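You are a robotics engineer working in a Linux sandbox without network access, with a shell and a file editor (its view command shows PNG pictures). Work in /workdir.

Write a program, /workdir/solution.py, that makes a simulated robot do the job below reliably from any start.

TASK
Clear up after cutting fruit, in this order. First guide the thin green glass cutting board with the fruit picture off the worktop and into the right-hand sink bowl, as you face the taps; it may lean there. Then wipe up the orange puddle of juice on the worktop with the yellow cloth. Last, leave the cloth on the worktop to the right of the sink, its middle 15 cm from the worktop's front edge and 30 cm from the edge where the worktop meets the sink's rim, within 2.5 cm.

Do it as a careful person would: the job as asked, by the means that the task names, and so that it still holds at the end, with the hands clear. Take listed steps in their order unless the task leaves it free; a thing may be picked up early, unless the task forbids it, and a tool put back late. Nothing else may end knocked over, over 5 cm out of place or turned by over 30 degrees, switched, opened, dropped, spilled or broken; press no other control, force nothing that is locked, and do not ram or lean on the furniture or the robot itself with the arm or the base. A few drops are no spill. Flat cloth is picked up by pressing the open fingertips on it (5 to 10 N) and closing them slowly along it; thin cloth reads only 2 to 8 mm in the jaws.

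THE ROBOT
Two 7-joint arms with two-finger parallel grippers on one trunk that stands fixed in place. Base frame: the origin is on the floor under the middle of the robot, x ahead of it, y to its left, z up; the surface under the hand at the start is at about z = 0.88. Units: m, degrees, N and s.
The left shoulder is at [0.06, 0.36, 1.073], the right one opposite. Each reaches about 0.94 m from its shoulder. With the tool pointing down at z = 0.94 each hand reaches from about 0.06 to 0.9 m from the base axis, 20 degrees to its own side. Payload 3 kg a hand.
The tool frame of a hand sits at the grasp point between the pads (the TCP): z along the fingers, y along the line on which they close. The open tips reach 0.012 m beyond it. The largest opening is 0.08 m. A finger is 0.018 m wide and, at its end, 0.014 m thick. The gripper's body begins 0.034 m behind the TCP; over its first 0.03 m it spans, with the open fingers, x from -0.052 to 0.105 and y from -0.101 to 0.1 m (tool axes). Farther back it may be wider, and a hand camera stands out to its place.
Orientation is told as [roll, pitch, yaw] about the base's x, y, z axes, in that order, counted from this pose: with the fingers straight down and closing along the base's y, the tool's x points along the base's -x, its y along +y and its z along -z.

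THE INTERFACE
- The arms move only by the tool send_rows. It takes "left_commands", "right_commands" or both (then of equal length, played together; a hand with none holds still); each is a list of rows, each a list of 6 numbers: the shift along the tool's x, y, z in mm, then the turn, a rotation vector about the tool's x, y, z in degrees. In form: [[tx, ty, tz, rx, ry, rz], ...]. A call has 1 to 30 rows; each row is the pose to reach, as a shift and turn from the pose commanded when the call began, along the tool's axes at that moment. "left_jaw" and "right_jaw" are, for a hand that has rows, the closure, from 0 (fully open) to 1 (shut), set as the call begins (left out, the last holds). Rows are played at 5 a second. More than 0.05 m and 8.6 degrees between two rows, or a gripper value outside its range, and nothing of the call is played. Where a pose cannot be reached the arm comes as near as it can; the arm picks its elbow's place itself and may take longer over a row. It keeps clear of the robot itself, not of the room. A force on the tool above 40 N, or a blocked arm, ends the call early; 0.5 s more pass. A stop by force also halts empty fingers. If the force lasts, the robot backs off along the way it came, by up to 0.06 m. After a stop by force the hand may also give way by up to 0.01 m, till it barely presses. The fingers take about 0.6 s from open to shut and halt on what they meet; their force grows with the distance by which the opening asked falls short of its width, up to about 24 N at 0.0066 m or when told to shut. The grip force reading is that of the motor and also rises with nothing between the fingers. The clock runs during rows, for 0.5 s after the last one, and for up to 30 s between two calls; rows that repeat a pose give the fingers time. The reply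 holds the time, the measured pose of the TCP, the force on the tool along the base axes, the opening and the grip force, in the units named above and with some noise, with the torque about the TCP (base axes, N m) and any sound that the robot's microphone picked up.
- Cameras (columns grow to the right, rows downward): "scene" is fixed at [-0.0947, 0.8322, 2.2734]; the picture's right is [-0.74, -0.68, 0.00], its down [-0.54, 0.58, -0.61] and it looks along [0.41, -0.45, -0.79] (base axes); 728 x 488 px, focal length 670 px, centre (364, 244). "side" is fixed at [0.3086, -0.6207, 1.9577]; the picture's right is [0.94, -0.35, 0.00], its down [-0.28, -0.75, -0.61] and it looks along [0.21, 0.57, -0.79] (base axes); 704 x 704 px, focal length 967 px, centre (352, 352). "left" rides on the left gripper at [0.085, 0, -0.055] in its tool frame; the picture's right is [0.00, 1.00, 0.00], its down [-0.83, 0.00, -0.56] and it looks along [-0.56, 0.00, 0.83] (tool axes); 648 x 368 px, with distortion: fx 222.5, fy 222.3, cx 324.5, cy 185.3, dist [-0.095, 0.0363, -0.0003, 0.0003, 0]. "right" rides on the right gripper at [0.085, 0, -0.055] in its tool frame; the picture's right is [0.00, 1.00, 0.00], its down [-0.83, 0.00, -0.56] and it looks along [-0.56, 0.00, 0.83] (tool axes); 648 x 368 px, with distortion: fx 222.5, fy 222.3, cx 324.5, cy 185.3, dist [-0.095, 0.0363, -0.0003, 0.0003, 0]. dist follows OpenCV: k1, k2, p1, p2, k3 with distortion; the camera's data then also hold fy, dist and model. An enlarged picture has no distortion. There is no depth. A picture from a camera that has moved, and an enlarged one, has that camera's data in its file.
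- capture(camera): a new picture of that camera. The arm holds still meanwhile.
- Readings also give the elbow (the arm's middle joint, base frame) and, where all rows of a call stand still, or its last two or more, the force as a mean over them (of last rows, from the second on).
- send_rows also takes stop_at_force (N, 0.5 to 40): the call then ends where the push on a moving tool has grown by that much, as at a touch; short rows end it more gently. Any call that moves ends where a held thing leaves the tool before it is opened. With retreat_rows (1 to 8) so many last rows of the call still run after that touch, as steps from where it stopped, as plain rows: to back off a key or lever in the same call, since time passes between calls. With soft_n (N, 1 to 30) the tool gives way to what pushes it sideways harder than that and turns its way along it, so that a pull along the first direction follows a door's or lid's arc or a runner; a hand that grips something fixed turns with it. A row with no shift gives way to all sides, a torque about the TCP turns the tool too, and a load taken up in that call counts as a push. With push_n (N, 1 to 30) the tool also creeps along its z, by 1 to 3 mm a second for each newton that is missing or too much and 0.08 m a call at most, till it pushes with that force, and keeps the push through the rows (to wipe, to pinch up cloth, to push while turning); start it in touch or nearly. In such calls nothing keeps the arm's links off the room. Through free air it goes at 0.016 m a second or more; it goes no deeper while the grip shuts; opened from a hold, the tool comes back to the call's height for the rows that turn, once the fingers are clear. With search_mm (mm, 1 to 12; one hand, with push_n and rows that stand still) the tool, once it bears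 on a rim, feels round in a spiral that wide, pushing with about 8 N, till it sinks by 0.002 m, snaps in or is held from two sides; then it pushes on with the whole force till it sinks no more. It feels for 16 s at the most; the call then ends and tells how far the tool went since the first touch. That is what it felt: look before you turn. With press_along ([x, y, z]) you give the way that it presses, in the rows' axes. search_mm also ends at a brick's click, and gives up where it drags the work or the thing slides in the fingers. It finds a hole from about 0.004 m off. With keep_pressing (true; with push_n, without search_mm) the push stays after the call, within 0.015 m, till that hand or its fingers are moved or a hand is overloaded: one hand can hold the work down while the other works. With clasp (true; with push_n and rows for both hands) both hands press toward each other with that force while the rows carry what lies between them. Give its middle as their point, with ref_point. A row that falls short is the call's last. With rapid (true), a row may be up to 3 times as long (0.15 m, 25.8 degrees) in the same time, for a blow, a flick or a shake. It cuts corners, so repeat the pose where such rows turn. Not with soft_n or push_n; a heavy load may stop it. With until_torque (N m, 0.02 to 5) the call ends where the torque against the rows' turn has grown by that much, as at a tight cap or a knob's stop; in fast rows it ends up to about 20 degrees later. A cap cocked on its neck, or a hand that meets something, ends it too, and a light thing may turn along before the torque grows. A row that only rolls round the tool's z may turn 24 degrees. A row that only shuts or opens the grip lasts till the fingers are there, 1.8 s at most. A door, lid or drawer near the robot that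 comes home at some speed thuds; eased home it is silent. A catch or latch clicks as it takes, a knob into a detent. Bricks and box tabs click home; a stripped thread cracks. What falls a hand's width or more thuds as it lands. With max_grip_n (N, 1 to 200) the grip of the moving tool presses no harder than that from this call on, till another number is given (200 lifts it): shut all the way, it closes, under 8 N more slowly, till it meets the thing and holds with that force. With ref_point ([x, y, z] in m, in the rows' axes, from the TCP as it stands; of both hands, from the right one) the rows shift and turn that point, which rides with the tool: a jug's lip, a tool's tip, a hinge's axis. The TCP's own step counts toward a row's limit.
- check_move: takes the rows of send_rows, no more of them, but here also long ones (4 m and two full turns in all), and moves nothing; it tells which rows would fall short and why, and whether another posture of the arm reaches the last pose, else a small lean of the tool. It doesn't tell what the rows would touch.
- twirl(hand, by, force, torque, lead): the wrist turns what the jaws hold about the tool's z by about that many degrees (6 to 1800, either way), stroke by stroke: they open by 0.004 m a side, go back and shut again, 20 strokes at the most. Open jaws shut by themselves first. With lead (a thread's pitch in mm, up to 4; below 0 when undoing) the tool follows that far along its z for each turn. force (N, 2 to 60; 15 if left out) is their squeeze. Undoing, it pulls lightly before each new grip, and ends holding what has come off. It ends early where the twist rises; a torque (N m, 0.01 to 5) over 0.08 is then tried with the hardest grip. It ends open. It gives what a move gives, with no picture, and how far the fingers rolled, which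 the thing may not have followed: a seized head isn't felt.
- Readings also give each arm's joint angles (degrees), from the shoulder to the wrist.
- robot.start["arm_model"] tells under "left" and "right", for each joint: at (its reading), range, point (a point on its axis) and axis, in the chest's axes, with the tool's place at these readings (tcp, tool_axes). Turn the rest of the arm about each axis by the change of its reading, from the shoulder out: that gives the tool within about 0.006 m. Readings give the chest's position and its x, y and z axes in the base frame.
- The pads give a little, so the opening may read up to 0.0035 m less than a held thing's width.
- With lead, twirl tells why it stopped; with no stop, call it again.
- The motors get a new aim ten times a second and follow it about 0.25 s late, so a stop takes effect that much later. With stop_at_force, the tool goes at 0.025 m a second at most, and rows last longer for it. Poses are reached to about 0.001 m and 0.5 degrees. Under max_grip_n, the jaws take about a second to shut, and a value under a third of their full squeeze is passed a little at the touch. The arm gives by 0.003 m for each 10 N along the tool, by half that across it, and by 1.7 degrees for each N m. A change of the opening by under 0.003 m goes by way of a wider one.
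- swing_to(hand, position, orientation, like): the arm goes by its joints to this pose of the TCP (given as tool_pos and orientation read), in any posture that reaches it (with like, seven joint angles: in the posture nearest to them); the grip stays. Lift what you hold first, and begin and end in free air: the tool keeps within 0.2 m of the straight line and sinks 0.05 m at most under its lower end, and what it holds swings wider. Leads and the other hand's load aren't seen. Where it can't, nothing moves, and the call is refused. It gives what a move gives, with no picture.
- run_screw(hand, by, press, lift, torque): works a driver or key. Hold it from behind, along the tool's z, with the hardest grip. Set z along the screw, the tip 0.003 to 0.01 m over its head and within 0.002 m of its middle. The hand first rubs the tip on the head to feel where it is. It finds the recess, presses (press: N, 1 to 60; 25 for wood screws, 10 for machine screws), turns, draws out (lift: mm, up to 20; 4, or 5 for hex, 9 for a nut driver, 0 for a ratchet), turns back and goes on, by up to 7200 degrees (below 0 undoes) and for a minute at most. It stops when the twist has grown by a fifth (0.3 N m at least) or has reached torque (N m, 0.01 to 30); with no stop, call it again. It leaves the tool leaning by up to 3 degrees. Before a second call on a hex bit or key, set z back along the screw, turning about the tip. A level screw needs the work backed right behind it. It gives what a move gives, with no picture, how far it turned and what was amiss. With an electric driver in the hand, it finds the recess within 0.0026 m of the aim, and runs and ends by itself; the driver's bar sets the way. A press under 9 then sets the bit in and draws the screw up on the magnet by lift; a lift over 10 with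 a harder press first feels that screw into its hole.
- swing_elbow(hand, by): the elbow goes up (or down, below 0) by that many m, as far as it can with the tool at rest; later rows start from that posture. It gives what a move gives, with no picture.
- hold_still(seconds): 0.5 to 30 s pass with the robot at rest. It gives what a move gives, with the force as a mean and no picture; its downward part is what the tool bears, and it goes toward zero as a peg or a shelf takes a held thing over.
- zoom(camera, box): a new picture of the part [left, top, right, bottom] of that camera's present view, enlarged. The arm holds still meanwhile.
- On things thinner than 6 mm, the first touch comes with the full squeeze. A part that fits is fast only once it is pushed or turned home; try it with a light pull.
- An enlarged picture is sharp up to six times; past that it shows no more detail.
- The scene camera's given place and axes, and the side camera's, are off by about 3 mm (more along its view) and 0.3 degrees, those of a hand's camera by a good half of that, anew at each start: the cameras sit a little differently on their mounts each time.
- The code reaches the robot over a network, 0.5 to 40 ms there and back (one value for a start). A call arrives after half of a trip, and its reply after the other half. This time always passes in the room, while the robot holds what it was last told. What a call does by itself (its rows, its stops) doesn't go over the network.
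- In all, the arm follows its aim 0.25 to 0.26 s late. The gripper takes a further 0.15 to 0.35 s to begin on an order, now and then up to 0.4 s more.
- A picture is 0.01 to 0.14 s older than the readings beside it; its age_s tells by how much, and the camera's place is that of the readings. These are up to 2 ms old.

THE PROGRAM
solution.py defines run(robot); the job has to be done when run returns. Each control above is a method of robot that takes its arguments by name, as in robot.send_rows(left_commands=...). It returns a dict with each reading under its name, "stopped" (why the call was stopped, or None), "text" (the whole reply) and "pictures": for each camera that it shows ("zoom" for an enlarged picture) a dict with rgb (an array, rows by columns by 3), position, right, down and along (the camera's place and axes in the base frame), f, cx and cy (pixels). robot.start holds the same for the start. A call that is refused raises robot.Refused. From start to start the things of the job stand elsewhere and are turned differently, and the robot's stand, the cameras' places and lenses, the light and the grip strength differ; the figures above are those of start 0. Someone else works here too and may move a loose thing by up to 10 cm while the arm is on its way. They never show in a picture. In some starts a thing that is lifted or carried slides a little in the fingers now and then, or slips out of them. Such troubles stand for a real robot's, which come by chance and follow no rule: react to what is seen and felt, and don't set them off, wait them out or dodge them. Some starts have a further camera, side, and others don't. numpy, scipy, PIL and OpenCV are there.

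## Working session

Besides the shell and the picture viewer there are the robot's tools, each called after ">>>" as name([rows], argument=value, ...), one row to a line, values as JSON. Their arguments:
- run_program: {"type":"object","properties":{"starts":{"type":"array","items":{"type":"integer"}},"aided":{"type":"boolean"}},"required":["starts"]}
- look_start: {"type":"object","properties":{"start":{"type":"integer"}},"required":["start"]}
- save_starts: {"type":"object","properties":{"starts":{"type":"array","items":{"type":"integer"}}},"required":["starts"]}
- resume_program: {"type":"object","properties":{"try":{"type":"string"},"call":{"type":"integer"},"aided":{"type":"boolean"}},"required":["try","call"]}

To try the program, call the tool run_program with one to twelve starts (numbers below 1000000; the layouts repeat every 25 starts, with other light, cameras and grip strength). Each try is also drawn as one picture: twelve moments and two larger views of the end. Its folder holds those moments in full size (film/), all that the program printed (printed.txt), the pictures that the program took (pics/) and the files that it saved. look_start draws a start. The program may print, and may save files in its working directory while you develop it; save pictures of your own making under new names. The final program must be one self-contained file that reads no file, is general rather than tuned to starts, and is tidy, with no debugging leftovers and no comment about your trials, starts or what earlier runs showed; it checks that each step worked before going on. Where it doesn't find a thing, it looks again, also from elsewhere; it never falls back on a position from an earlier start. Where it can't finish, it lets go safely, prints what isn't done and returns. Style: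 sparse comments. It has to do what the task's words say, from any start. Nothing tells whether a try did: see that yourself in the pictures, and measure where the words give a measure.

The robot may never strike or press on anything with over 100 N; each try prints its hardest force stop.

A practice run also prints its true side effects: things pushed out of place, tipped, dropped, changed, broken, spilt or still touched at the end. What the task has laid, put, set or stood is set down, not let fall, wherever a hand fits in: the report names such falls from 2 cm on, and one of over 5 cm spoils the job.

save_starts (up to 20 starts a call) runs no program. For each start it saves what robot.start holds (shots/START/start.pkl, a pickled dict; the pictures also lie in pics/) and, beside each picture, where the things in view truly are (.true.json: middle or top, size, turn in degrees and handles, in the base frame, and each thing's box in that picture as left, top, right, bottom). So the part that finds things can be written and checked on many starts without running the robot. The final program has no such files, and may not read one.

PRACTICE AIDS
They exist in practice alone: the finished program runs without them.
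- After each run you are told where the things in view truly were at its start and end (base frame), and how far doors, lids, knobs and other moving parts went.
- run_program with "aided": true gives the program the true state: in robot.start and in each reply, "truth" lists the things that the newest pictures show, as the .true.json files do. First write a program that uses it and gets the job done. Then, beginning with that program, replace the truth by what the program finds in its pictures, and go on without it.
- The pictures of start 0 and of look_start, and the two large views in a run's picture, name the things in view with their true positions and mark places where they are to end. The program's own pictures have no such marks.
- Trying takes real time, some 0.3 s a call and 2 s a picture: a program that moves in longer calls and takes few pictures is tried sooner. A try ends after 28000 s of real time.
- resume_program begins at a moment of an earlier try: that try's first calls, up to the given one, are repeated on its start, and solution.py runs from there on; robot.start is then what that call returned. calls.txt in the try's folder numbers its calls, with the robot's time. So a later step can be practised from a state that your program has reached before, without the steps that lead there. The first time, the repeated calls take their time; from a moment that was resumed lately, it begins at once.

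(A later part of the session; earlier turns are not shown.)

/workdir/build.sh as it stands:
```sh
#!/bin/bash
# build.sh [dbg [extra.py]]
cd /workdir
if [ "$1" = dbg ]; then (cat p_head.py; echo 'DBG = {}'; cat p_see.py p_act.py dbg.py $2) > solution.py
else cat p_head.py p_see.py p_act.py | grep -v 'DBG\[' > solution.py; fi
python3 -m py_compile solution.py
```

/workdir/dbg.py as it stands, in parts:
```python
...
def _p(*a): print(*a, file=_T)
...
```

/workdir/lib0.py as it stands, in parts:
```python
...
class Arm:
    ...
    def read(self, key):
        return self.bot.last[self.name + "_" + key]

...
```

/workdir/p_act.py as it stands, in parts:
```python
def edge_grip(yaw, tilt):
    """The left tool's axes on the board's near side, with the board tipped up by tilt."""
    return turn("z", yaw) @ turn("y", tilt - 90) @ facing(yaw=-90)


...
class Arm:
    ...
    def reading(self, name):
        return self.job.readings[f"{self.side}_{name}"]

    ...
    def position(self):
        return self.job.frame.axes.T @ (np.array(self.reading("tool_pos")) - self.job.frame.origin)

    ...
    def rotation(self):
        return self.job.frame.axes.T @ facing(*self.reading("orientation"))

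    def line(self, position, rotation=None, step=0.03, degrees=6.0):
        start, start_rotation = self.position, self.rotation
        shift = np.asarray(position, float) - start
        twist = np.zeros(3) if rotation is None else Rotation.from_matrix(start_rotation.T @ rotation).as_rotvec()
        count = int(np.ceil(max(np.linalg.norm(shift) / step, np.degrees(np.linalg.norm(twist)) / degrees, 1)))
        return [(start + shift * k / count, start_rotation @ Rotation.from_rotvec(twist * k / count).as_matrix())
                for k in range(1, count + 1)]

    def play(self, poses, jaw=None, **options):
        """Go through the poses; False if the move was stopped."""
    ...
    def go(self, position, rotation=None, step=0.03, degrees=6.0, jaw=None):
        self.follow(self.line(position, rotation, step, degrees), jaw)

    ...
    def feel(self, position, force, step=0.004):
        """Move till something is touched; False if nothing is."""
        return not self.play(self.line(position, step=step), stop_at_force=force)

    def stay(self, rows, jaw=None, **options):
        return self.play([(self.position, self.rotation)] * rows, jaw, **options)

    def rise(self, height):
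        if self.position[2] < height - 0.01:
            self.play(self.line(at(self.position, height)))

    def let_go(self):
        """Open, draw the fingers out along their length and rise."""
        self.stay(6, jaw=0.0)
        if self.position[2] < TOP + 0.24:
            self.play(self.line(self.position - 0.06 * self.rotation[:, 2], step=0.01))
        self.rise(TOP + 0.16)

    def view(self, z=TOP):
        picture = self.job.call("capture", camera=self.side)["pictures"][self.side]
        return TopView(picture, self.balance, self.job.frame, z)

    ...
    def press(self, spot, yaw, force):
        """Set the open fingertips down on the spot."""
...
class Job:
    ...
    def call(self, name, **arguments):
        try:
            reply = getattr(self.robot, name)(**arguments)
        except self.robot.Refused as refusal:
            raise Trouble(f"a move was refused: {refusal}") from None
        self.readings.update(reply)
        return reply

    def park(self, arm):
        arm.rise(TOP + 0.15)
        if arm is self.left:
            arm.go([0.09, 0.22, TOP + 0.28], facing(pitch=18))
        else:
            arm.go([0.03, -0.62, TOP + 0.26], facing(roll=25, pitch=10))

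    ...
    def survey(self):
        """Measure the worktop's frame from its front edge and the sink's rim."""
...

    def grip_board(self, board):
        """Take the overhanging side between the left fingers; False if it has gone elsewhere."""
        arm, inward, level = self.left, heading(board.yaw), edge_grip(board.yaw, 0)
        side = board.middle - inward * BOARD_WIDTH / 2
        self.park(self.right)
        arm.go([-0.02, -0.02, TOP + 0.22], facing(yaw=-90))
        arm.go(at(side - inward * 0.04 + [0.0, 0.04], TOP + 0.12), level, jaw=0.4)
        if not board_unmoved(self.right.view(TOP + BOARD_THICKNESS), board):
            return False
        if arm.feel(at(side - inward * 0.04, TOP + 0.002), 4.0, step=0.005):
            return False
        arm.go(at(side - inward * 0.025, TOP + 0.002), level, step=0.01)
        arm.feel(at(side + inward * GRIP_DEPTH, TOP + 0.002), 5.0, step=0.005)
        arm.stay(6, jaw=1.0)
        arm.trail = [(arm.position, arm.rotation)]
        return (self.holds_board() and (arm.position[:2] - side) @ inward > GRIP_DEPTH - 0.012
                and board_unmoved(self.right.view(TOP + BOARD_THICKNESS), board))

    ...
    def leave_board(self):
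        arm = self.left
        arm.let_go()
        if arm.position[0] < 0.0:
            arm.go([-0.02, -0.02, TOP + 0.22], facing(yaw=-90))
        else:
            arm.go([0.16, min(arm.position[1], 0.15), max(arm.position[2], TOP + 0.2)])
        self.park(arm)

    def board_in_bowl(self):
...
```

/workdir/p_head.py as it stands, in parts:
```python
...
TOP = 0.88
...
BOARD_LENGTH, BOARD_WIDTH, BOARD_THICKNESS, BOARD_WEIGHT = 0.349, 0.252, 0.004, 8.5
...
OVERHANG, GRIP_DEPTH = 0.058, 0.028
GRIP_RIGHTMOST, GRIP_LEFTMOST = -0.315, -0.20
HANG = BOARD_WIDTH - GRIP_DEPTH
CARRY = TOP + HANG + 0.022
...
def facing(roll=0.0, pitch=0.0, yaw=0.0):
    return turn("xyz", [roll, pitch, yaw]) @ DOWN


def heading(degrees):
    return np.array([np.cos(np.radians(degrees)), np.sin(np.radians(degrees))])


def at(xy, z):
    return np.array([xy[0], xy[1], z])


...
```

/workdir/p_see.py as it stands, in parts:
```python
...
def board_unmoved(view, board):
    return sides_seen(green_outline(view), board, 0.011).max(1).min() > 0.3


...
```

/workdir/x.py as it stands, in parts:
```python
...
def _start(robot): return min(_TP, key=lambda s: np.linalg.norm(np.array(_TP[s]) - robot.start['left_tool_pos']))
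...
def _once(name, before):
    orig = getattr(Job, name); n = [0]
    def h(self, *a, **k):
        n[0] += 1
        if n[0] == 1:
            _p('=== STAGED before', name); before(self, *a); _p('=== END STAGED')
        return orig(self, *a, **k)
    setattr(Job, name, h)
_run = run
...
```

>>> run_program(starts=[5])

```text
start 5: the program ran to its end; ended at 16 s after 56 calls; force stops 0; side effects: none; picture: runs/027_start5/film.png
truly, at the start (base frame, m): glass cutting board middle [0.565, -0.191, 0.882], turned -90.0 degrees; right sink bowl top [0.732, 0.346, 0.727], turned -90.0 degrees; dish cloth middle [0.513, 0.321, 0.882]; sink side worktop top [0.6, -0.17, 0.88], turned -90.0 degrees; teacup middle [0.775, -0.3, 0.939], turned -20.0 degrees; tap spout middle [0.868, 0.473, 1.149], turned to 0.0 degrees (shut 0.0, open -100.0); teacup middle [0.775, -0.405, 0.939], turned 25.0 degrees; tea bag middle [0.608, -0.485, 0.891]; saucer middle [0.608, -0.485, 0.89], turned -90.0 degrees; tap lever middle [0.876, 0.439, 0.995], turned to -0.0 degrees (shut 0.0, open 25.0); tap heat dial middle [0.894, 0.473, 0.976], turned to 0.0 degrees (shut -40.0, open 40.0); dish rack middle [0.858, -0.43, 0.946], turned -90.0 degrees; green bottle lid middle [0.745, 0.697, 0.996], turned -90.0 degrees; wire basket middle [0.982, 0.302, 1.345], turned -90.0 degrees; drip tray middle [0.858, -0.43, 0.886], turned -90.0 degrees; sponge middle [0.962, 0.194, 1.262]
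truly, at the end (base frame, m): glass cutting board middle [0.565, -0.191, 0.882], turned -90.0 degrees; right sink bowl top [0.732, 0.346, 0.727], turned -90.0 degrees; dish cloth middle [0.513, 0.321, 0.882]; sink side worktop top [0.6, -0.17, 0.88], turned -90.0 degrees; tea bag middle [0.608, -0.485, 0.891]; saucer middle [0.608, -0.485, 0.89], turned -90.0 degrees; teaspoon middle [0.605, -0.595, 0.887], turned -18.0 degrees; mug middle [0.635, -0.695, 0.927], turned 170.0 degrees; teacup middle [0.775, -0.405, 0.939], turned 25.0 degrees; teacup middle [0.775, -0.3, 0.939], turned -20.0 degrees; mug middle [0.665, -0.795, 0.927], turned -155.0 degrees
truly, parts that move: tap spout turns from 0 (shut) to -100 (open) degrees: 0 at the start, 0 to 0 on the way, 0 at the end; tap lever turns from 0 (shut) to 25 (open) degrees: -0 at the start, -0 to -0 on the way, -0 at the end; tap heat dial turns from -40 (shut) to 40 (open) degrees: 0 at the start, 0 to 0 on the way, 0 at the end; right burner knob turns from 0 (shut) to 180 (open) degrees: 0 at the start, 0 to 0 on the way, 0 at the end; filter tap handle turns from 0 (shut) to 90 (open) degrees: 0 at the start, 0 to 0 on the way, 0 at the end
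['stopped', 'text', 'every row is in reach', 'pictures']
-0.345 ok ok ok arm1 arm1
-0.33 ok ok ok body2 arm1
-0.31 ok ok ok ok arm1
-0.29 ok ok ok ok ok
-0.27 ok ok ok ok ok
-0.25 ok ok ok ok ok
-0.23 ok ok ok ok ok
-0.21 ok ok ok ok ok
-0.19 ok ok ok ok ok
```

```bash
cd /workdir; cat > x2.py <<'E'
def run(robot):
    j = Job(robot); j.survey(); j.park(j.right); arm = j.left
    s = _start(robot)
    cases = {5: [(-0.188, 10), (-0.188, -10), (-0.188, 0)], 6: [(-0.327, 0), (-0.327, -10), (-0.309, 3), (-0.291, 6), (-0.267, 10), (-0.23, 0), (-0.21, 0)],
             1: [(-0.188, -10), (-0.188, 10), (-0.23, 0), (-0.31, 0)]}[s]
    for y, yaw in cases:
        inward = heading(yaw); side = np.array([0.068 - 0.009, y]) - inward * BOARD_WIDTH / 2
        if not arm.play(arm.line([-0.02, -0.02, TOP + 0.22], facing(yaw=-90))) or abs(arm.position[2] - TOP - .22) > .02: print('stuck'); return
        out = [arm.reading('elbow'), arm.reading('joint angles')]
        def step(p, r):
            ok = arm.play(arm.line(p, r), 0.4)
            out.append('%.0f/%.0f%s' % (1000 * np.linalg.norm(arm.position - p), np.degrees(Rotation.from_matrix(arm.rotation.T @ r).magnitude()), '' if ok else 'STOP'))
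        step(at(side - inward * 0.04 + [0, 0.04], TOP + 0.12), edge_grip(yaw, 0))
        step(at(side - inward * 0.04, TOP + 0.002), edge_grip(yaw, 0))
        grip = side + inward * GRIP_DEPTH
        step(at(grip, TOP + 0.002), edge_grip(yaw, 0))
        out += ['\n      ', arm.reading('elbow'), arm.reading('joint angles')]
        for a in np.radians([15, 30, 45, 60, 75]):
            step(at(grip + inward * HANG * (1 - np.cos(a)), TOP + 0.002 + HANG * np.sin(a)), edge_grip(yaw, np.degrees(a)))
        print(y, yaw, *out)
E
(sed -n '1,4p' x0.py; cat x2.py) > x.py; ./build.sh dbg x.py
```

```text
(no output)
```

>>> run_program(starts=[5,6,1])

```text
start 5: the program ran to its end; ended at 40 s after 29 calls; force stops 0; side effects: none; picture: runs/028_start5/film.png
truly, at the start (base frame, m): glass cutting board middle [0.565, -0.191, 0.882], turned -90.0 degrees; right sink bowl top [0.732, 0.346, 0.727], turned -90.0 degrees; dish cloth middle [0.513, 0.321, 0.882]; sink side worktop top [0.6, -0.17, 0.88], turned -90.0 degrees; teacup middle [0.775, -0.3, 0.939], turned -20.0 degrees; tap spout middle [0.868, 0.473, 1.149], turned to 0.0 degrees (shut 0.0, open -100.0); teacup middle [0.775, -0.405, 0.939], turned 25.0 degrees; tea bag middle [0.608, -0.485, 0.891]; saucer middle [0.608, -0.485, 0.89], turned -90.0 degrees; tap lever middle [0.876, 0.439, 0.995], turned to -0.0 degrees (shut 0.0, open 25.0); tap heat dial middle [0.894, 0.473, 0.976], turned to 0.0 degrees (shut -40.0, open 40.0); dish rack middle [0.858, -0.43, 0.946], turned -90.0 degrees; green bottle lid middle [0.745, 0.697, 0.996], turned -90.0 degrees; wire basket middle [0.982, 0.302, 1.345], turned -90.0 degrees; drip tray middle [0.858, -0.43, 0.886], turned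 -90.0 degrees; sponge middle [0.962, 0.194, 1.262]
truly, at the end (base frame, m): glass cutting board middle [0.565, -0.191, 0.882], turned -90.0 degrees; right sink bowl top [0.732, 0.346, 0.727], turned -90.0 degrees; dish cloth middle [0.513, 0.321, 0.882]; sink side worktop top [0.6, -0.17, 0.88], turned -90.0 degrees; tea bag middle [0.608, -0.485, 0.891]; saucer middle [0.608, -0.485, 0.89], turned -90.0 degrees; teaspoon middle [0.605, -0.595, 0.887], turned -18.0 degrees; mug middle [0.635, -0.695, 0.927], turned 170.0 degrees; teacup middle [0.775, -0.405, 0.939], turned 25.0 degrees; teacup middle [0.775, -0.3, 0.939], turned -20.0 degrees; mug middle [0.665, -0.795, 0.927], turned -155.0 degrees; pan cupboard door middle [0.463, -0.187, 0.475], turned to 0.0 degrees (shut 0.0, open 95.0)
truly, parts that move: tap spout turns from 0 (shut) to -100 (open) degrees: 0 at the start, 0 to 0 on the way, 0 at the end; tap lever turns from 0 (shut) to 25 (open) degrees: -0 at the start, -0 to -0 on the way, -0 at the end; tap heat dial turns from -40 (shut) to 40 (open) degrees: 0 at the start, 0 to 0 on the way, 0 at the end; right burner knob turns from 0 (shut) to 180 (open) degrees: 0 at the start, 0 to 0 on the way, 0 at the end; filter tap handle turns from 0 (shut) to 90 (open) degrees: 0 at the start, 0 to 0 on the way, 0 at the end; pan cupboard door turns from 0 (shut) to 95 (open) degrees: 0 at the start, 0 to 0 on the way, 0 at the end
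-0.188 10 [0.0149, 0.3595, 1.3966] [23.3, -21.7, 12.3, 136.8, 4.8, 64.2, -57.9] 1/0 4/0 2/0 
       [0.2034, 0.1496, 1.2766] [46.4, 38.2, 29.4, 124.9, -106.0, 102.6, 66.1] 2/0 2/0 1/0 2/0 2/0
-0.188 -10 [-0.0053, 0.3345, 1.3914] [7.9, -24.0, 26.0, 136.6, 11.4, 65.4, -62.4] 2/0 3/0 26/0 
       [-0.1962, 0.1691, 1.0013] [-22.3, -98.8, 106.1, 145.4, -52.2, 1.9, 70.3] 67/15 125/30 183/45 238/60 289/75
stuck

start 6: the program ran to its end; ended at 123 s after 70 calls; force stops 0; side effects: none; picture: runs/028_start6/film.png
truly, at the start (base frame, m): glass cutting board middle [0.565, -0.191, 0.882], turned -90.0 degrees; right sink bowl top [0.732, 0.346, 0.727], turned -90.0 degrees; dish cloth middle [0.513, 0.321, 0.882]; sink side worktop top [0.6, -0.17, 0.88], turned -90.0 degrees; teacup middle [0.775, -0.3, 0.939], turned -20.0 degrees; tap lever middle [0.876, 0.439, 0.995], turned to -0.0 degrees (shut 0.0, open 25.0); tap spout middle [0.868, 0.473, 1.149], turned to 0.0 degrees (shut 0.0, open -100.0); teacup middle [0.775, -0.405, 0.939], turned 25.0 degrees; tap heat dial middle [0.894, 0.473, 0.976], turned to 0.0 degrees (shut -40.0, open 40.0); tea bag middle [0.608, -0.485, 0.891]; saucer middle [0.608, -0.485, 0.89], turned -90.0 degrees; right burner knob middle [0.333, 0.648, 0.9], turned to 0.0 degrees (shut 0.0, open 180.0); green bottle lid middle [0.745, 0.697, 0.996], turned -90.0 degrees; filter tap handle middle [0.917, 0.091, 0.925], turned to 0.0 degrees (shut 0.0, open 90.0)
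truly, at the end (base frame, m): glass cutting board middle [0.565, -0.191, 0.882], turned -90.0 degrees; right sink bowl top [0.732, 0.346, 0.727], turned -90.0 degrees; dish cloth middle [0.513, 0.321, 0.882]; sink side worktop top [0.6, -0.17, 0.88], turned -90.0 degrees; tea bag middle [0.608, -0.485, 0.891]; saucer middle [0.608, -0.485, 0.89], turned -90.0 degrees; teaspoon middle [0.605, -0.595, 0.887], turned -18.0 degrees; teacup middle [0.775, -0.3, 0.939], turned -20.0 degrees; mug middle [0.635, -0.695, 0.927], turned 170.0 degrees; teacup middle [0.775, -0.405, 0.939], turned 25.0 degrees; mug middle [0.665, -0.795, 0.927], turned -155.0 degrees; steel wool pad middle [0.937, -0.153, 0.893]; filter tap handle middle [0.917, 0.091, 0.925], turned to 0.0 degrees (shut 0.0, open 90.0); sugar jar lid middle [0.6, -0.9, 0.987], turned -105.0 degrees
truly, parts that move: tap lever turns from 0 (shut) to 25 (open) degrees: -0 at the start, -0 to -0 on the way, -0 at the end; tap spout turns from 0 (shut) to -100 (open) degrees: 0 at the start, 0 to 0 on the way, 0 at the end; tap heat dial turns from -40 (shut) to 40 (open) degrees: 0 at the start, 0 to 0 on the way, 0 at the end; right burner knob turns from 0 (shut) to 180 (open) degrees: 0 at the start, 0 to 0 on the way, 0 at the end; filter tap handle turns from 0 (shut) to 90 (open) degrees: 0 at the start, 0 to 0 on the way, 0 at the end; pan cupboard door turns from 0 (shut) to 95 (open) degrees: 0 at the start, 0 to 0 on the way, 0 at the end
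-0.327 0 [0.0147, 0.3582, 1.3967] [22.4, -21.8, 13.4, 136.7, 5.4, 64.6, -57.7] 1/0 2/0 2/0 
       [0.1812, 0.1078, 1.2415] [58.3, 45.1, 21.1, 107.9, -111.8, 94.4, 57.8] 1/0 1/0 1/0 1/0 1/0
-0.327 -10 [-0.0208, 0.3098, 1.3855] [-2.2, -26.7, 35.3, 136.4, 16.1, 66.6, -66.3] 1/1 3/0 1/0 
       [0.2024, 0.1358, 1.264] [50.5, 40.8, 25.6, 118.4, -123.6, 91.4, 61.4] 2/0 1/0 1/1 1/0 1/0
-0.309 3 [-0.0271, 0.3028, 1.3841] [-5.9, -28.1, 38.2, 136.5, 18.7, 67.2, -68.7] 3/0 2/0 2/0 
       [0.1795, 0.1098, 1.2424] [58.5, 44.7, 21.0, 108.4, -108.8, 96.0, 58.6] 2/1 1/0 1/0 1/0 1/0
-0.291 6 [-0.0173, 0.3151, 1.3863] [-0.2, -26.2, 33.8, 136.7, 15.7, 66.0, -65.6] 1/0 2/0 1/0 
       [0.2039, 0.1186, 1.235] [50.8, 46.8, 30.0, 109.4, -110.5, 102.7, 57.3] 1/1 1/0 2/0 3/0 2/0
-0.267 10 [-0.0432, 0.2726, 1.3715] [-14.1, -32.1, 45.3, 136.1, 23.8, 68.6, -72.3] 2/1 2/0 3/0 
       [0.2038, 0.1171, 1.2367] [50.5, 47.1, 30.3, 109.7, -107.6, 105.2, 58.8] 2/0 2/0 1/0 0/0 2/0
-0.23 0 [-0.0397, 0.2795, 1.3753] [-12.0, -31.1, 43.2, 136.4, 22.6, 68.2, -71.4] 2/0 1/0 1/0 
       [-0.0633, 0.0961, 1.2144] [-51.1, -55.2, 123.2, 125.7, -78.1, 47.9, 70.4] 2/0 2/1 2/0 1/0 1/0
-0.21 0 [0.1049, 0.4676, 1.3798] [-96.6, 29.2, 138.4, 136.4, -20.6, 67.2, -36.2] 1/0 1/0 2/0 
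       [0.0033, 0.1091, 1.2757] [-65.3, -40.2, 138.6, 129.1, -91.3, 63.1, 73.8] 3/0 1/0 1/0 1/0 1/0

start 1: the program ran to its end; ended at 40 s after 26 calls; force stops 0; side effects: none; picture: runs/028_start1/film.png
truly, at the start (base frame, m): glass cutting board middle [0.565, -0.141, 0.882], turned -90.0 degrees; right sink bowl top [0.732, 0.396, 0.727], turned -90.0 degrees; dish cloth middle [0.513, 0.371, 0.882]; sink side worktop top [0.6, -0.12, 0.88], turned -90.0 degrees; teacup middle [0.775, -0.25, 0.939], turned -20.0 degrees; tap spout middle [0.868, 0.523, 1.149], turned to 0.0 degrees (shut 0.0, open -100.0); teacup middle [0.775, -0.355, 0.939], turned 25.0 degrees; tap lever middle [0.876, 0.489, 0.995], turned to -0.0 degrees (shut 0.0, open 25.0)
truly, at the end (base frame, m): glass cutting board middle [0.565, -0.141, 0.882], turned -90.0 degrees; right sink bowl top [0.732, 0.396, 0.727], turned -90.0 degrees; dish cloth middle [0.513, 0.371, 0.882]; sink side worktop top [0.6, -0.12, 0.88], turned -90.0 degrees; tea bag middle [0.608, -0.435, 0.891]; saucer middle [0.608, -0.435, 0.89], turned -90.0 degrees; teaspoon middle [0.605, -0.545, 0.887], turned -18.0 degrees; mug middle [0.635, -0.645, 0.927], turned 170.0 degrees; teacup middle [0.775, -0.355, 0.939], turned 25.0 degrees; teacup middle [0.775, -0.25, 0.939], turned -20.0 degrees; mug middle [0.665, -0.745, 0.927], turned -155.0 degrees; pan cupboard door middle [0.463, -0.137, 0.475], turned to 0.0 degrees (shut 0.0, open 95.0)
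truly, parts that move: tap spout turns from 0 (shut) to -100 (open) degrees: 0 at the start, 0 to 0 on the way, 0 at the end; tap lever turns from 0 (shut) to 25 (open) degrees: -0 at the start, -0 to -0 on the way, -0 at the end; filter tap handle turns from 0 (shut) to 90 (open) degrees: 0 at the start, 0 to 0 on the way, 0 at the end; pan cupboard door turns from 0 (shut) to 95 (open) degrees: 0 at the start, 0 to 0 on the way, 0 at the end
-0.188 -10 [-0.008, 0.3665, 1.391] [18.6, -26.5, 10.8, 140.6, 5.6, 65.6, -64.0] 1/0 3/0 2/0 
       [0.2189, 0.2287, 1.3251] [25.9, 27.4, 37.8, 150.4, -131.4, 97.7, 73.9] 1/0 1/0 1/0 0/0 1/0
-0.188 10 [-0.0162, 0.36, 1.3931] [14.7, -26.9, 14.6, 140.9, 7.1, 65.4, -65.3] 2/0 1/0 20/0 
       [-0.1952, 0.1703, 0.9933] [-23.1, -98.6, 113.2, 140.4, 6.6, 24.2, 18.7] 64/15 123/30 180/45 235/60 285/75
stuck
```

```bash
cd /workdir; python3 - <<'E'
x=open('x2.py').read()
x=x.replace("        out = [arm.reading('elbow'), arm.reading('joint angles')]","        r = j.call('swing_elbow', hand='left', by=0.1); _p(r['text'][:200])\n        out = [arm.reading('elbow'), arm.reading('joint angles'), np.round(arm.position, 3)]")
x=x.replace("{5: [(-0.188, 10), (-0.188, -10), (-0.188, 0)]","{5: [(-0.188, 10), (-0.188, -10), (-0.188, 0), (-0.188, 10), (-0.21, 0), (-0.327, 0), (-0.267, 10), (-0.188, 10)]")
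open('x2.py','w').write(x)
E
(sed -n '1,4p' x0.py; cat x2.py) > x.py; ./build.sh dbg x.py
```

```text
(no output)
```

>>> run_program(starts=[5,1])

```text
start 5: the program ran to its end; ended at 43 s after 31 calls; force stops 0; side effects: none; picture: runs/029_start5/film.png
truly, at the start (base frame, m): glass cutting board middle [0.565, -0.191, 0.882], turned -90.0 degrees; right sink bowl top [0.732, 0.346, 0.727], turned -90.0 degrees; dish cloth middle [0.513, 0.321, 0.882]; sink side worktop top [0.6, -0.17, 0.88], turned -90.0 degrees; teacup middle [0.775, -0.3, 0.939], turned -20.0 degrees; tap spout middle [0.868, 0.473, 1.149], turned to 0.0 degrees (shut 0.0, open -100.0); teacup middle [0.775, -0.405, 0.939], turned 25.0 degrees; tea bag middle [0.608, -0.485, 0.891]; saucer middle [0.608, -0.485, 0.89], turned -90.0 degrees; tap lever middle [0.876, 0.439, 0.995], turned to -0.0 degrees (shut 0.0, open 25.0); tap heat dial middle [0.894, 0.473, 0.976], turned to 0.0 degrees (shut -40.0, open 40.0); dish rack middle [0.858, -0.43, 0.946], turned -90.0 degrees; green bottle lid middle [0.745, 0.697, 0.996], turned -90.0 degrees; wire basket middle [0.982, 0.302, 1.345], turned -90.0 degrees; drip tray middle [0.858, -0.43, 0.886], turned -90.0 degrees; sponge middle [0.962, 0.194, 1.262]
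truly, at the end (base frame, m): glass cutting board middle [0.565, -0.191, 0.882], turned -90.0 degrees; right sink bowl top [0.732, 0.346, 0.727], turned -90.0 degrees; dish cloth middle [0.513, 0.321, 0.882]; sink side worktop top [0.6, -0.17, 0.88], turned -90.0 degrees; tea bag middle [0.608, -0.485, 0.891]; saucer middle [0.608, -0.485, 0.89], turned -90.0 degrees; teaspoon middle [0.605, -0.595, 0.887], turned -18.0 degrees; mug middle [0.635, -0.695, 0.927], turned 170.0 degrees; teacup middle [0.775, -0.405, 0.939], turned 25.0 degrees; teacup middle [0.775, -0.3, 0.939], turned -20.0 degrees; mug middle [0.665, -0.795, 0.927], turned -155.0 degrees; pan cupboard door middle [0.463, -0.187, 0.475], turned to 0.0 degrees (shut 0.0, open 95.0)
truly, parts that move: tap spout turns from 0 (shut) to -100 (open) degrees: 0 at the start, 0 to 0 on the way, 0 at the end; tap lever turns from 0 (shut) to 25 (open) degrees: -0 at the start, -0 to -0 on the way, -0 at the end; tap heat dial turns from -40 (shut) to 40 (open) degrees: 0 at the start, 0 to 0 on the way, 0 at the end; right burner knob turns from 0 (shut) to 180 (open) degrees: 0 at the start, 0 to 0 on the way, 0 at the end; filter tap handle turns from 0 (shut) to 90 (open) degrees: 0 at the start, 0 to 0 on the way, 0 at the end; pan cupboard door turns from 0 (shut) to 95 (open) degrees: 0 at the start, 0 to 0 on the way, 0 at the end
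-0.188 10 [0.0159, 0.3585, 1.3976] [23.0, -21.4, 12.5, 136.6, 4.9, 64.4, -57.7] [-0.02  -0.022  1.098] 1/0 3/0 2/0 
       [0.2057, 0.1481, 1.2776] [46.2, 38.3, 29.6, 124.9, -105.7, 102.7, 66.0] 2/0 2/0 1/0 3/0 2/0
-0.188 -10 [0.0214, 0.3709, 1.3959] [28.4, -21.4, 7.2, 136.4, 2.7, 64.8, -56.0] [-0.019 -0.019  1.102] 2/0 2/0 27/0 
       [-0.1973, 0.1696, 1.003] [-22.1, -98.7, 106.4, 145.9, -50.0, 2.0, 68.2] 66/15 124/30 182/45 237/60 289/75
stuck

start 1: the program ran to its end; ended at 41 s after 28 calls; force stops 0; side effects: none; picture: runs/029_start1/film.png
truly, at the start (base frame, m): glass cutting board middle [0.565, -0.141, 0.882], turned -90.0 degrees; right sink bowl top [0.732, 0.396, 0.727], turned -90.0 degrees; dish cloth middle [0.513, 0.371, 0.882]; sink side worktop top [0.6, -0.12, 0.88], turned -90.0 degrees; teacup middle [0.775, -0.25, 0.939], turned -20.0 degrees; tap spout middle [0.868, 0.523, 1.149], turned to 0.0 degrees (shut 0.0, open -100.0); teacup middle [0.775, -0.355, 0.939], turned 25.0 degrees; tap lever middle [0.876, 0.489, 0.995], turned to -0.0 degrees (shut 0.0, open 25.0)
truly, at the end (base frame, m): glass cutting board middle [0.565, -0.141, 0.882], turned -90.0 degrees; right sink bowl top [0.732, 0.396, 0.727], turned -90.0 degrees; dish cloth middle [0.513, 0.371, 0.882]; sink side worktop top [0.6, -0.12, 0.88], turned -90.0 degrees; tea bag middle [0.608, -0.435, 0.891]; saucer middle [0.608, -0.435, 0.89], turned -90.0 degrees; teaspoon middle [0.605, -0.545, 0.887], turned -18.0 degrees; mug middle [0.635, -0.645, 0.927], turned 170.0 degrees; teacup middle [0.775, -0.355, 0.939], turned 25.0 degrees; teacup middle [0.775, -0.25, 0.939], turned -20.0 degrees; mug middle [0.665, -0.745, 0.927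], turned -155.0 degrees; pan cupboard door middle [0.463, -0.137, 0.475], turned to 0.0 degrees (shut 0.0, open 95.0)
truly, parts that move: tap spout turns from 0 (shut) to -100 (open) degrees: 0 at the start, 0 to 0 on the way, 0 at the end; tap lever turns from 0 (shut) to 25 (open) degrees: -0 at the start, -0 to -0 on the way, -0 at the end; filter tap handle turns from 0 (shut) to 90 (open) degrees: 0 at the start, 0 to 0 on the way, 0 at the end; pan cupboard door turns from 0 (shut) to 95 (open) degrees: 0 at the start, 0 to 0 on the way, 0 at the end
-0.188 -10 [-0.0087, 0.3659, 1.3909] [18.3, -26.2, 11.0, 140.3, 5.3, 65.9, -64.0] [-0.021 -0.02   1.101] 1/0 3/0 2/0 
       [0.2235, 0.2229, 1.3257] [25.9, 27.6, 37.7, 150.3, -131.7, 97.8, 73.7] 2/1 2/0 1/1 1/0 0/0
-0.188 10 [-0.0165, 0.3555, 1.3907] [14.4, -26.9, 15.0, 141.0, 7.0, 65.1, -65.1] [-0.021 -0.021  1.098] 2/0 2/0 36/0 
       [-0.1988, 0.1745, 1.0072] [-21.5, -96.1, 112.9, 140.7, 2.8, 26.1, 21.2] 73/15 130/30 188/45 244/60 296/75
stuck
```

```bash
cd /workdir; cat > x2.py <<'E'
def run(robot):
    j = Job(robot); j.survey(); j.park(j.right); arm = j.left
    s = _start(robot)
    cases = {5: [(-0.188, -10), (-0.188, 10), (-0.188, 0), (-0.23, 0), (-0.21, 0), (-0.327, 0), (-0.267, 10), (-0.188, -10)],
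             1: [(-0.188, 10), (-0.188, -10), (-0.188, 0), (-0.23, 0), (-0.26, 0), (-0.29, 0), (-0.327, 0), (-0.188, 10)]}[s]
    arm.go([-0.02, -0.02, TOP + 0.22], facing(yaw=-90))
    home = dict(hand='left', position=arm.reading('tool_pos'), orientation=arm.reading('orientation'), like=arm.reading('joint angles'))
    for y, yaw in cases:
        inward = heading(yaw); side = np.array([0.068 - 0.009, y]) - inward * BOARD_WIDTH / 2
        arm.play(arm.line([-0.02, -0.02, TOP + 0.22], facing(yaw=-90)))
        if abs(arm.position[2] - TOP - .22) > .02:
            print('stuck')
            try: j.call('swing_to', **home)
            except Trouble as t: print(t); return
        j.call('swing_elbow', hand='left', by=0.1)
        out = []
        def step(p, r, e=False):
            ok = arm.play(arm.line(p, r), 0.4)
            out.append('%.0f%s%s' % (1000 * np.linalg.norm(arm.position - p), '' if ok else 'STOP', np.round(arm.reading('elbow'), 2).tolist() if e else ''))
        step([-0.09, -0.16 - j.frame.origin[1], TOP + 0.12], edge_grip(0, 0), True)
        step(at(side - inward * 0.04 + [0, 0.0 if y > -.25 else .04], TOP + 0.12), edge_grip(yaw, 0), True)
        step(at(side - inward * 0.04, TOP + 0.002), edge_grip(yaw, 0), True)
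        grip = side + inward * GRIP_DEPTH
        step(at(grip, TOP + 0.002), edge_grip(yaw, 0), True)
        for a in np.radians([15, 30, 45, 60, 75]):
            step(at(grip + inward * HANG * (1 - np.cos(a)), TOP + 0.002 + HANG * np.sin(a)), edge_grip(yaw, np.degrees(a)), a > 1.2)
        print(y, yaw, *out)
E
(sed -n '1,4p' x0.py; cat x2.py) > x.py; ./build.sh dbg x.py
```

```text
(no output)
```

>>> run_program(starts=[5,1])

```text
start 5: the program ran to its end; ended at 152 s after 99 calls; force stops 0; side effects: none; picture: runs/030_start5/film.png
truly, at the start (base frame, m): glass cutting board middle [0.565, -0.191, 0.882], turned -90.0 degrees; right sink bowl top [0.732, 0.346, 0.727], turned -90.0 degrees; dish cloth middle [0.513, 0.321, 0.882]; sink side worktop top [0.6, -0.17, 0.88], turned -90.0 degrees; teacup middle [0.775, -0.3, 0.939], turned -20.0 degrees; tap spout middle [0.868, 0.473, 1.149], turned to 0.0 degrees (shut 0.0, open -100.0); teacup middle [0.775, -0.405, 0.939], turned 25.0 degrees; tea bag middle [0.608, -0.485, 0.891]; saucer middle [0.608, -0.485, 0.89], turned -90.0 degrees; tap lever middle [0.876, 0.439, 0.995], turned to -0.0 degrees (shut 0.0, open 25.0); tap heat dial middle [0.894, 0.473, 0.976], turned to 0.0 degrees (shut -40.0, open 40.0); dish rack middle [0.858, -0.43, 0.946], turned -90.0 degrees; green bottle lid middle [0.745, 0.697, 0.996], turned -90.0 degrees; wire basket middle [0.982, 0.302, 1.345], turned -90.0 degrees; drip tray middle [0.858, -0.43, 0.886], turned -90.0 degrees; sponge middle [0.962, 0.194, 1.262]
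truly, at the end (base frame, m): glass cutting board middle [0.565, -0.191, 0.882], turned -90.0 degrees; right sink bowl top [0.732, 0.346, 0.727], turned -90.0 degrees; dish cloth middle [0.513, 0.321, 0.882]; sink side worktop top [0.6, -0.17, 0.88], turned -90.0 degrees; tea bag middle [0.608, -0.485, 0.891]; saucer middle [0.608, -0.485, 0.89], turned -90.0 degrees; teaspoon middle [0.605, -0.595, 0.887], turned -18.0 degrees; teacup middle [0.775, -0.3, 0.939], turned -20.0 degrees; mug middle [0.635, -0.695, 0.927], turned 170.0 degrees; teacup middle [0.775, -0.405, 0.939], turned 25.0 degrees; mug middle [0.665, -0.795, 0.927], turned -155.0 degrees; filter tap handle middle [0.917, 0.091, 0.925], turned to 0.0 degrees (shut 0.0, open 90.0); steel wool pad middle [0.937, -0.153, 0.893]
truly, parts that move: tap spout turns from 0 (shut) to -100 (open) degrees: 0 at the start, 0 to 0 on the way, 0 at the end; tap lever turns from 0 (shut) to 25 (open) degrees: -0 at the start, -0 to -0 on the way, -0 at the end; tap heat dial turns from -40 (shut) to 40 (open) degrees: 0 at the start, 0 to 0 on the way, 0 at the end; right burner knob turns from 0 (shut) to 180 (open) degrees: 0 at the start, 0 to 0 on the way, 0 at the end; filter tap handle turns from 0 (shut) to 90 (open) degrees: 0 at the start, 0 to 0 on the way, 0 at the end; pan cupboard door turns from 0 (shut) to 95 (open) degrees: 0 at the start, 0 to 0 on the way, 0 at the end
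-0.188 -10 1[0.16, 0.19, 1.33] 2[0.08, 0.27, 1.39] 2[0.18, 0.18, 1.32] 2[0.2, 0.2, 1.32] 2 2 2 1 3[0.19, 0.28, 1.36]
-0.188 10 4[0.16, 0.18, 1.33] 2[0.14, 0.2, 1.35] 3[0.18, 0.13, 1.27] 2[0.2, 0.15, 1.28] 2 1 4 3 3[0.18, 0.29, 1.37]
-0.188 0 4[0.16, 0.19, 1.33] 3[0.12, 0.24, 1.37] 2[0.18, 0.16, 1.3] 1[0.2, 0.17, 1.3] 2 1 1 3 2[0.18, 0.28, 1.36]
-0.23 0 2[0.17, 0.19, 1.33] 1[0.14, 0.21, 1.35] 2[0.19, 0.14, 1.28] 1[0.21, 0.16, 1.28] 2 2 1 2 1[0.23, 0.28, 1.34]
-0.21 0 4[0.14, 0.19, 1.34] 2[0.12, 0.22, 1.36] 1[0.16, 0.15, 1.3] 3[0.19, 0.16, 1.3] 3 2 3 3 2[0.19, 0.27, 1.36]
-0.327 0 5[0.16, 0.19, 1.33] 1[0.15, 0.18, 1.33] 2[0.18, 0.11, 1.24] 1[0.2, 0.12, 1.24] 1 2 2 1 3[0.27, 0.21, 1.27]
-0.267 10 5[0.15, 0.19, 1.34] 2[0.15, 0.18, 1.33] 2[0.18, 0.1, 1.24] 1[0.2, 0.12, 1.24] 1 1 1 2 2[0.25, 0.26, 1.32]
-0.188 -10 3[0.16, 0.19, 1.33] 3[0.08, 0.28, 1.39] 3[0.18, 0.18, 1.32] 1[0.2, 0.19, 1.31] 2 1 2 1 2[0.18, 0.28, 1.36]

start 1: the program ran to its end; ended at 152 s after 96 calls; force stops 0; side effects: none; picture: runs/030_start1/film.png
truly, at the start (base frame, m): glass cutting board middle [0.565, -0.141, 0.882], turned -90.0 degrees; right sink bowl top [0.732, 0.396, 0.727], turned -90.0 degrees; dish cloth middle [0.513, 0.371, 0.882]; sink side worktop top [0.6, -0.12, 0.88], turned -90.0 degrees; teacup middle [0.775, -0.25, 0.939], turned -20.0 degrees; tap spout middle [0.868, 0.523, 1.149], turned to 0.0 degrees (shut 0.0, open -100.0); teacup middle [0.775, -0.355, 0.939], turned 25.0 degrees; tap lever middle [0.876, 0.489, 0.995], turned to -0.0 degrees (shut 0.0, open 25.0)
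truly, at the end (base frame, m): glass cutting board middle [0.565, -0.141, 0.882], turned -90.0 degrees; right sink bowl top [0.732, 0.396, 0.727], turned -90.0 degrees; dish cloth middle [0.513, 0.371, 0.882]; sink side worktop top [0.6, -0.12, 0.88], turned -90.0 degrees; tea bag middle [0.608, -0.435, 0.891]; saucer middle [0.608, -0.435, 0.89], turned -90.0 degrees; teaspoon middle [0.605, -0.545, 0.887], turned -18.0 degrees; mug middle [0.635, -0.645, 0.927], turned 170.0 degrees; teacup middle [0.775, -0.25, 0.939], turned -20.0 degrees; teacup middle [0.775, -0.355, 0.939], turned 25.0 degrees; filter tap handle middle [0.917, 0.141, 0.925], turned to 0.0 degrees (shut 0.0, open 90.0); mug middle [0.665, -0.745, 0.927], turned -155.0 degrees; steel wool pad middle [0.937, -0.103, 0.893]
truly, parts that move: tap spout turns from 0 (shut) to -100 (open) degrees: 0 at the start, 0 to 0 on the way, 0 at the end; tap lever turns from 0 (shut) to 25 (open) degrees: -0 at the start, -0 to -0 on the way, -0 at the end; filter tap handle turns from 0 (shut) to 90 (open) degrees: 0 at the start, 0 to 0 on the way, 0 at the end; pan cupboard door turns from 0 (shut) to 95 (open) degrees: 0 at the start, 0 to 0 on the way, 0 at the end
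-0.188 10 2[0.16, 0.19, 1.33] 2[0.12, 0.23, 1.37] 1[0.18, 0.15, 1.3] 2[0.2, 0.17, 1.3] 1 1 2 2 1[0.16, 0.3, 1.38]
-0.188 -10 1[0.16, 0.19, 1.33] 2[0.05, 0.3, 1.39] 2[0.18, 0.2, 1.33] 2[0.2, 0.21, 1.33] 0 1 1 1 2[0.16, 0.29, 1.38]
-0.188 0 2[0.16, 0.18, 1.33] 1[0.09, 0.27, 1.38] 2[0.17, 0.17, 1.32] 1[0.2, 0.19, 1.31] 2 2 1 1 2[0.16, 0.29, 1.38]
-0.23 0 2[0.15, 0.18, 1.33] 2[0.1, 0.24, 1.37] 2[0.16, 0.16, 1.3] 2[0.19, 0.17, 1.3] 1 2 0 3 2[0.18, 0.28, 1.37]
-0.26 0 3[0.16, 0.19, 1.33] 2[0.11, 0.25, 1.38] 1[0.19, 0.15, 1.29] 1[0.21, 0.16, 1.29] 2 2 1 1 3[0.2, 0.28, 1.36]
-0.29 0 1[0.16, 0.18, 1.33] 2[0.12, 0.23, 1.37] 3[0.18, 0.14, 1.28] 2[0.21, 0.15, 1.28] 2 1 1 1 1[0.23, 0.27, 1.34]
-0.327 0 3[0.15, 0.19, 1.33] 1[0.13, 0.21, 1.36] 2[0.18, 0.12, 1.27] 2[0.2, 0.14, 1.27] 1 1 2 2 2[0.24, 0.25, 1.32]
-0.188 10 1[0.16, 0.19, 1.33] 1[0.12, 0.23, 1.37] 1[0.18, 0.15, 1.29] 1[0.2, 0.17, 1.3] 2 2 3 1 1[0.15, 0.3, 1.38]
```

```bash
cd /workdir; python3 - <<'E'
h=open('p_head.py').read()
h=h.replace('HANG = BOARD_WIDTH - GRIP_DEPTH','TURNING_SPOT = np.array([-0.02, -0.02, TOP + 0.22])\nHANG = BOARD_WIDTH - GRIP_DEPTH')
open('p_head.py','w').write(h)
a=open('p_act.py').read()
def rep(o,n):
    global a
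    assert a.count(o)==1,o
    a=a.replace(o,n)
rep('''        """Open, draw the fingers out along their length and rise."""
        self.stay(6, jaw=0.0)
        if self.position[2] < TOP + 0.24:
            self.play(self.line(self.position - 0.06 * self.rotation[:, 2], step=0.01))
        self.rise(TOP + 0.16)
''','''        """Open, and draw the fingers out along their length."""
        self.stay(6, jaw=0.0)
        if self.position[2] < TOP + 0.24 and self.position[0] > -0.06:
            self.play(self.line(self.position - 0.06 * self.rotation[:, 2], step=0.01))
''')
rep('''    def grip_board(self, board):''','''    def level_hand(self):
        """Hold the left hand level to the right of the trunk, where its elbow stays up and in front."""
        self.left.go([-0.09, -0.16 - self.frame.origin[1], TOP + 0.12], edge_grip(0, 0), jaw=0.4)

    def grip_board(self, board):''')
rep('''        side = board.middle - inward * BOARD_WIDTH / 2
        self.park(self.right)
        arm.go([-0.02, -0.02, TOP + 0.22], facing(yaw=-90))
        arm.go(at(side - inward * 0.04 + [0.0, 0.04], TOP + 0.12), level, jaw=0.4)
        if not board_unmoved(self.right.view(TOP + BOARD_THICKNESS), board):
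            return False
        if arm.feel(at(side - inward * 0.04, TOP + 0.002), 4.0, step=0.005):
''','''        side = board.middle - inward * BOARD_WIDTH / 2
        x, y = side - inward * 0.04
        self.park(self.right)
        arm.go(TURNING_SPOT, facing(yaw=-90))
        self.call("swing_elbow", hand="left", by=0.1)
        self.level_hand()
        arm.go([x, np.clip(arm.position[1], y - 0.04, y + 0.04), TOP + 0.12], level)
        if not board_unmoved(self.right.view(TOP + BOARD_THICKNESS), board):
            return False
        if arm.feel([x, y, TOP + 0.002], 4.0, step=0.005):
''')
rep('''        if arm.position[0] < 0.0:
            arm.go([-0.02, -0.02, TOP + 0.22], facing(yaw=-90))
        else:
            arm.go([0.16,''','''        if arm.position[0] < 0.0:
            self.level_hand()
            arm.go(TURNING_SPOT, facing(yaw=-90))
        else:
            arm.rise(TOP + 0.16)
            arm.go([0.16,''')
rep('''                arm.let_go()
            except Trouble''','''                arm.let_go()
                arm.rise(TOP + 0.16)
            except Trouble''')
open('p_act.py','w').write(a)
E
cat > x1.py <<'E'
def _side(j, x, y0, y1):
    j.park(j.left); R = j.right
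    R.press(np.array([x, y0]), 70, 10.0)
    R.play(R.line([x, y1, R.position[2]], facing(yaw=70), 0.008, 1.5), push_n=10.0)
    R.rise(TOP + 0.15)
def run(robot):
    s = _start(robot); print('case', s)
    if s == 5: _once('grip_board', lambda j, b: _side(j, 0.09, -0.31, -0.21))
    if s == 1: _once('grip_board', lambda j, b: _side(j, 0.09, -0.31, -0.23))
    if s == 6: _once('grip_board', lambda j, b: _side(j, 0.09, -0.31, -0.355))
    if s == 7: _once('pull_board', lambda j, *a: _side(j, 0.125, -0.31, -0.21))
    _run(robot)
E
cat x0.py x1.py > x.py; ./build.sh dbg x.py
```

```text
(no output)
```

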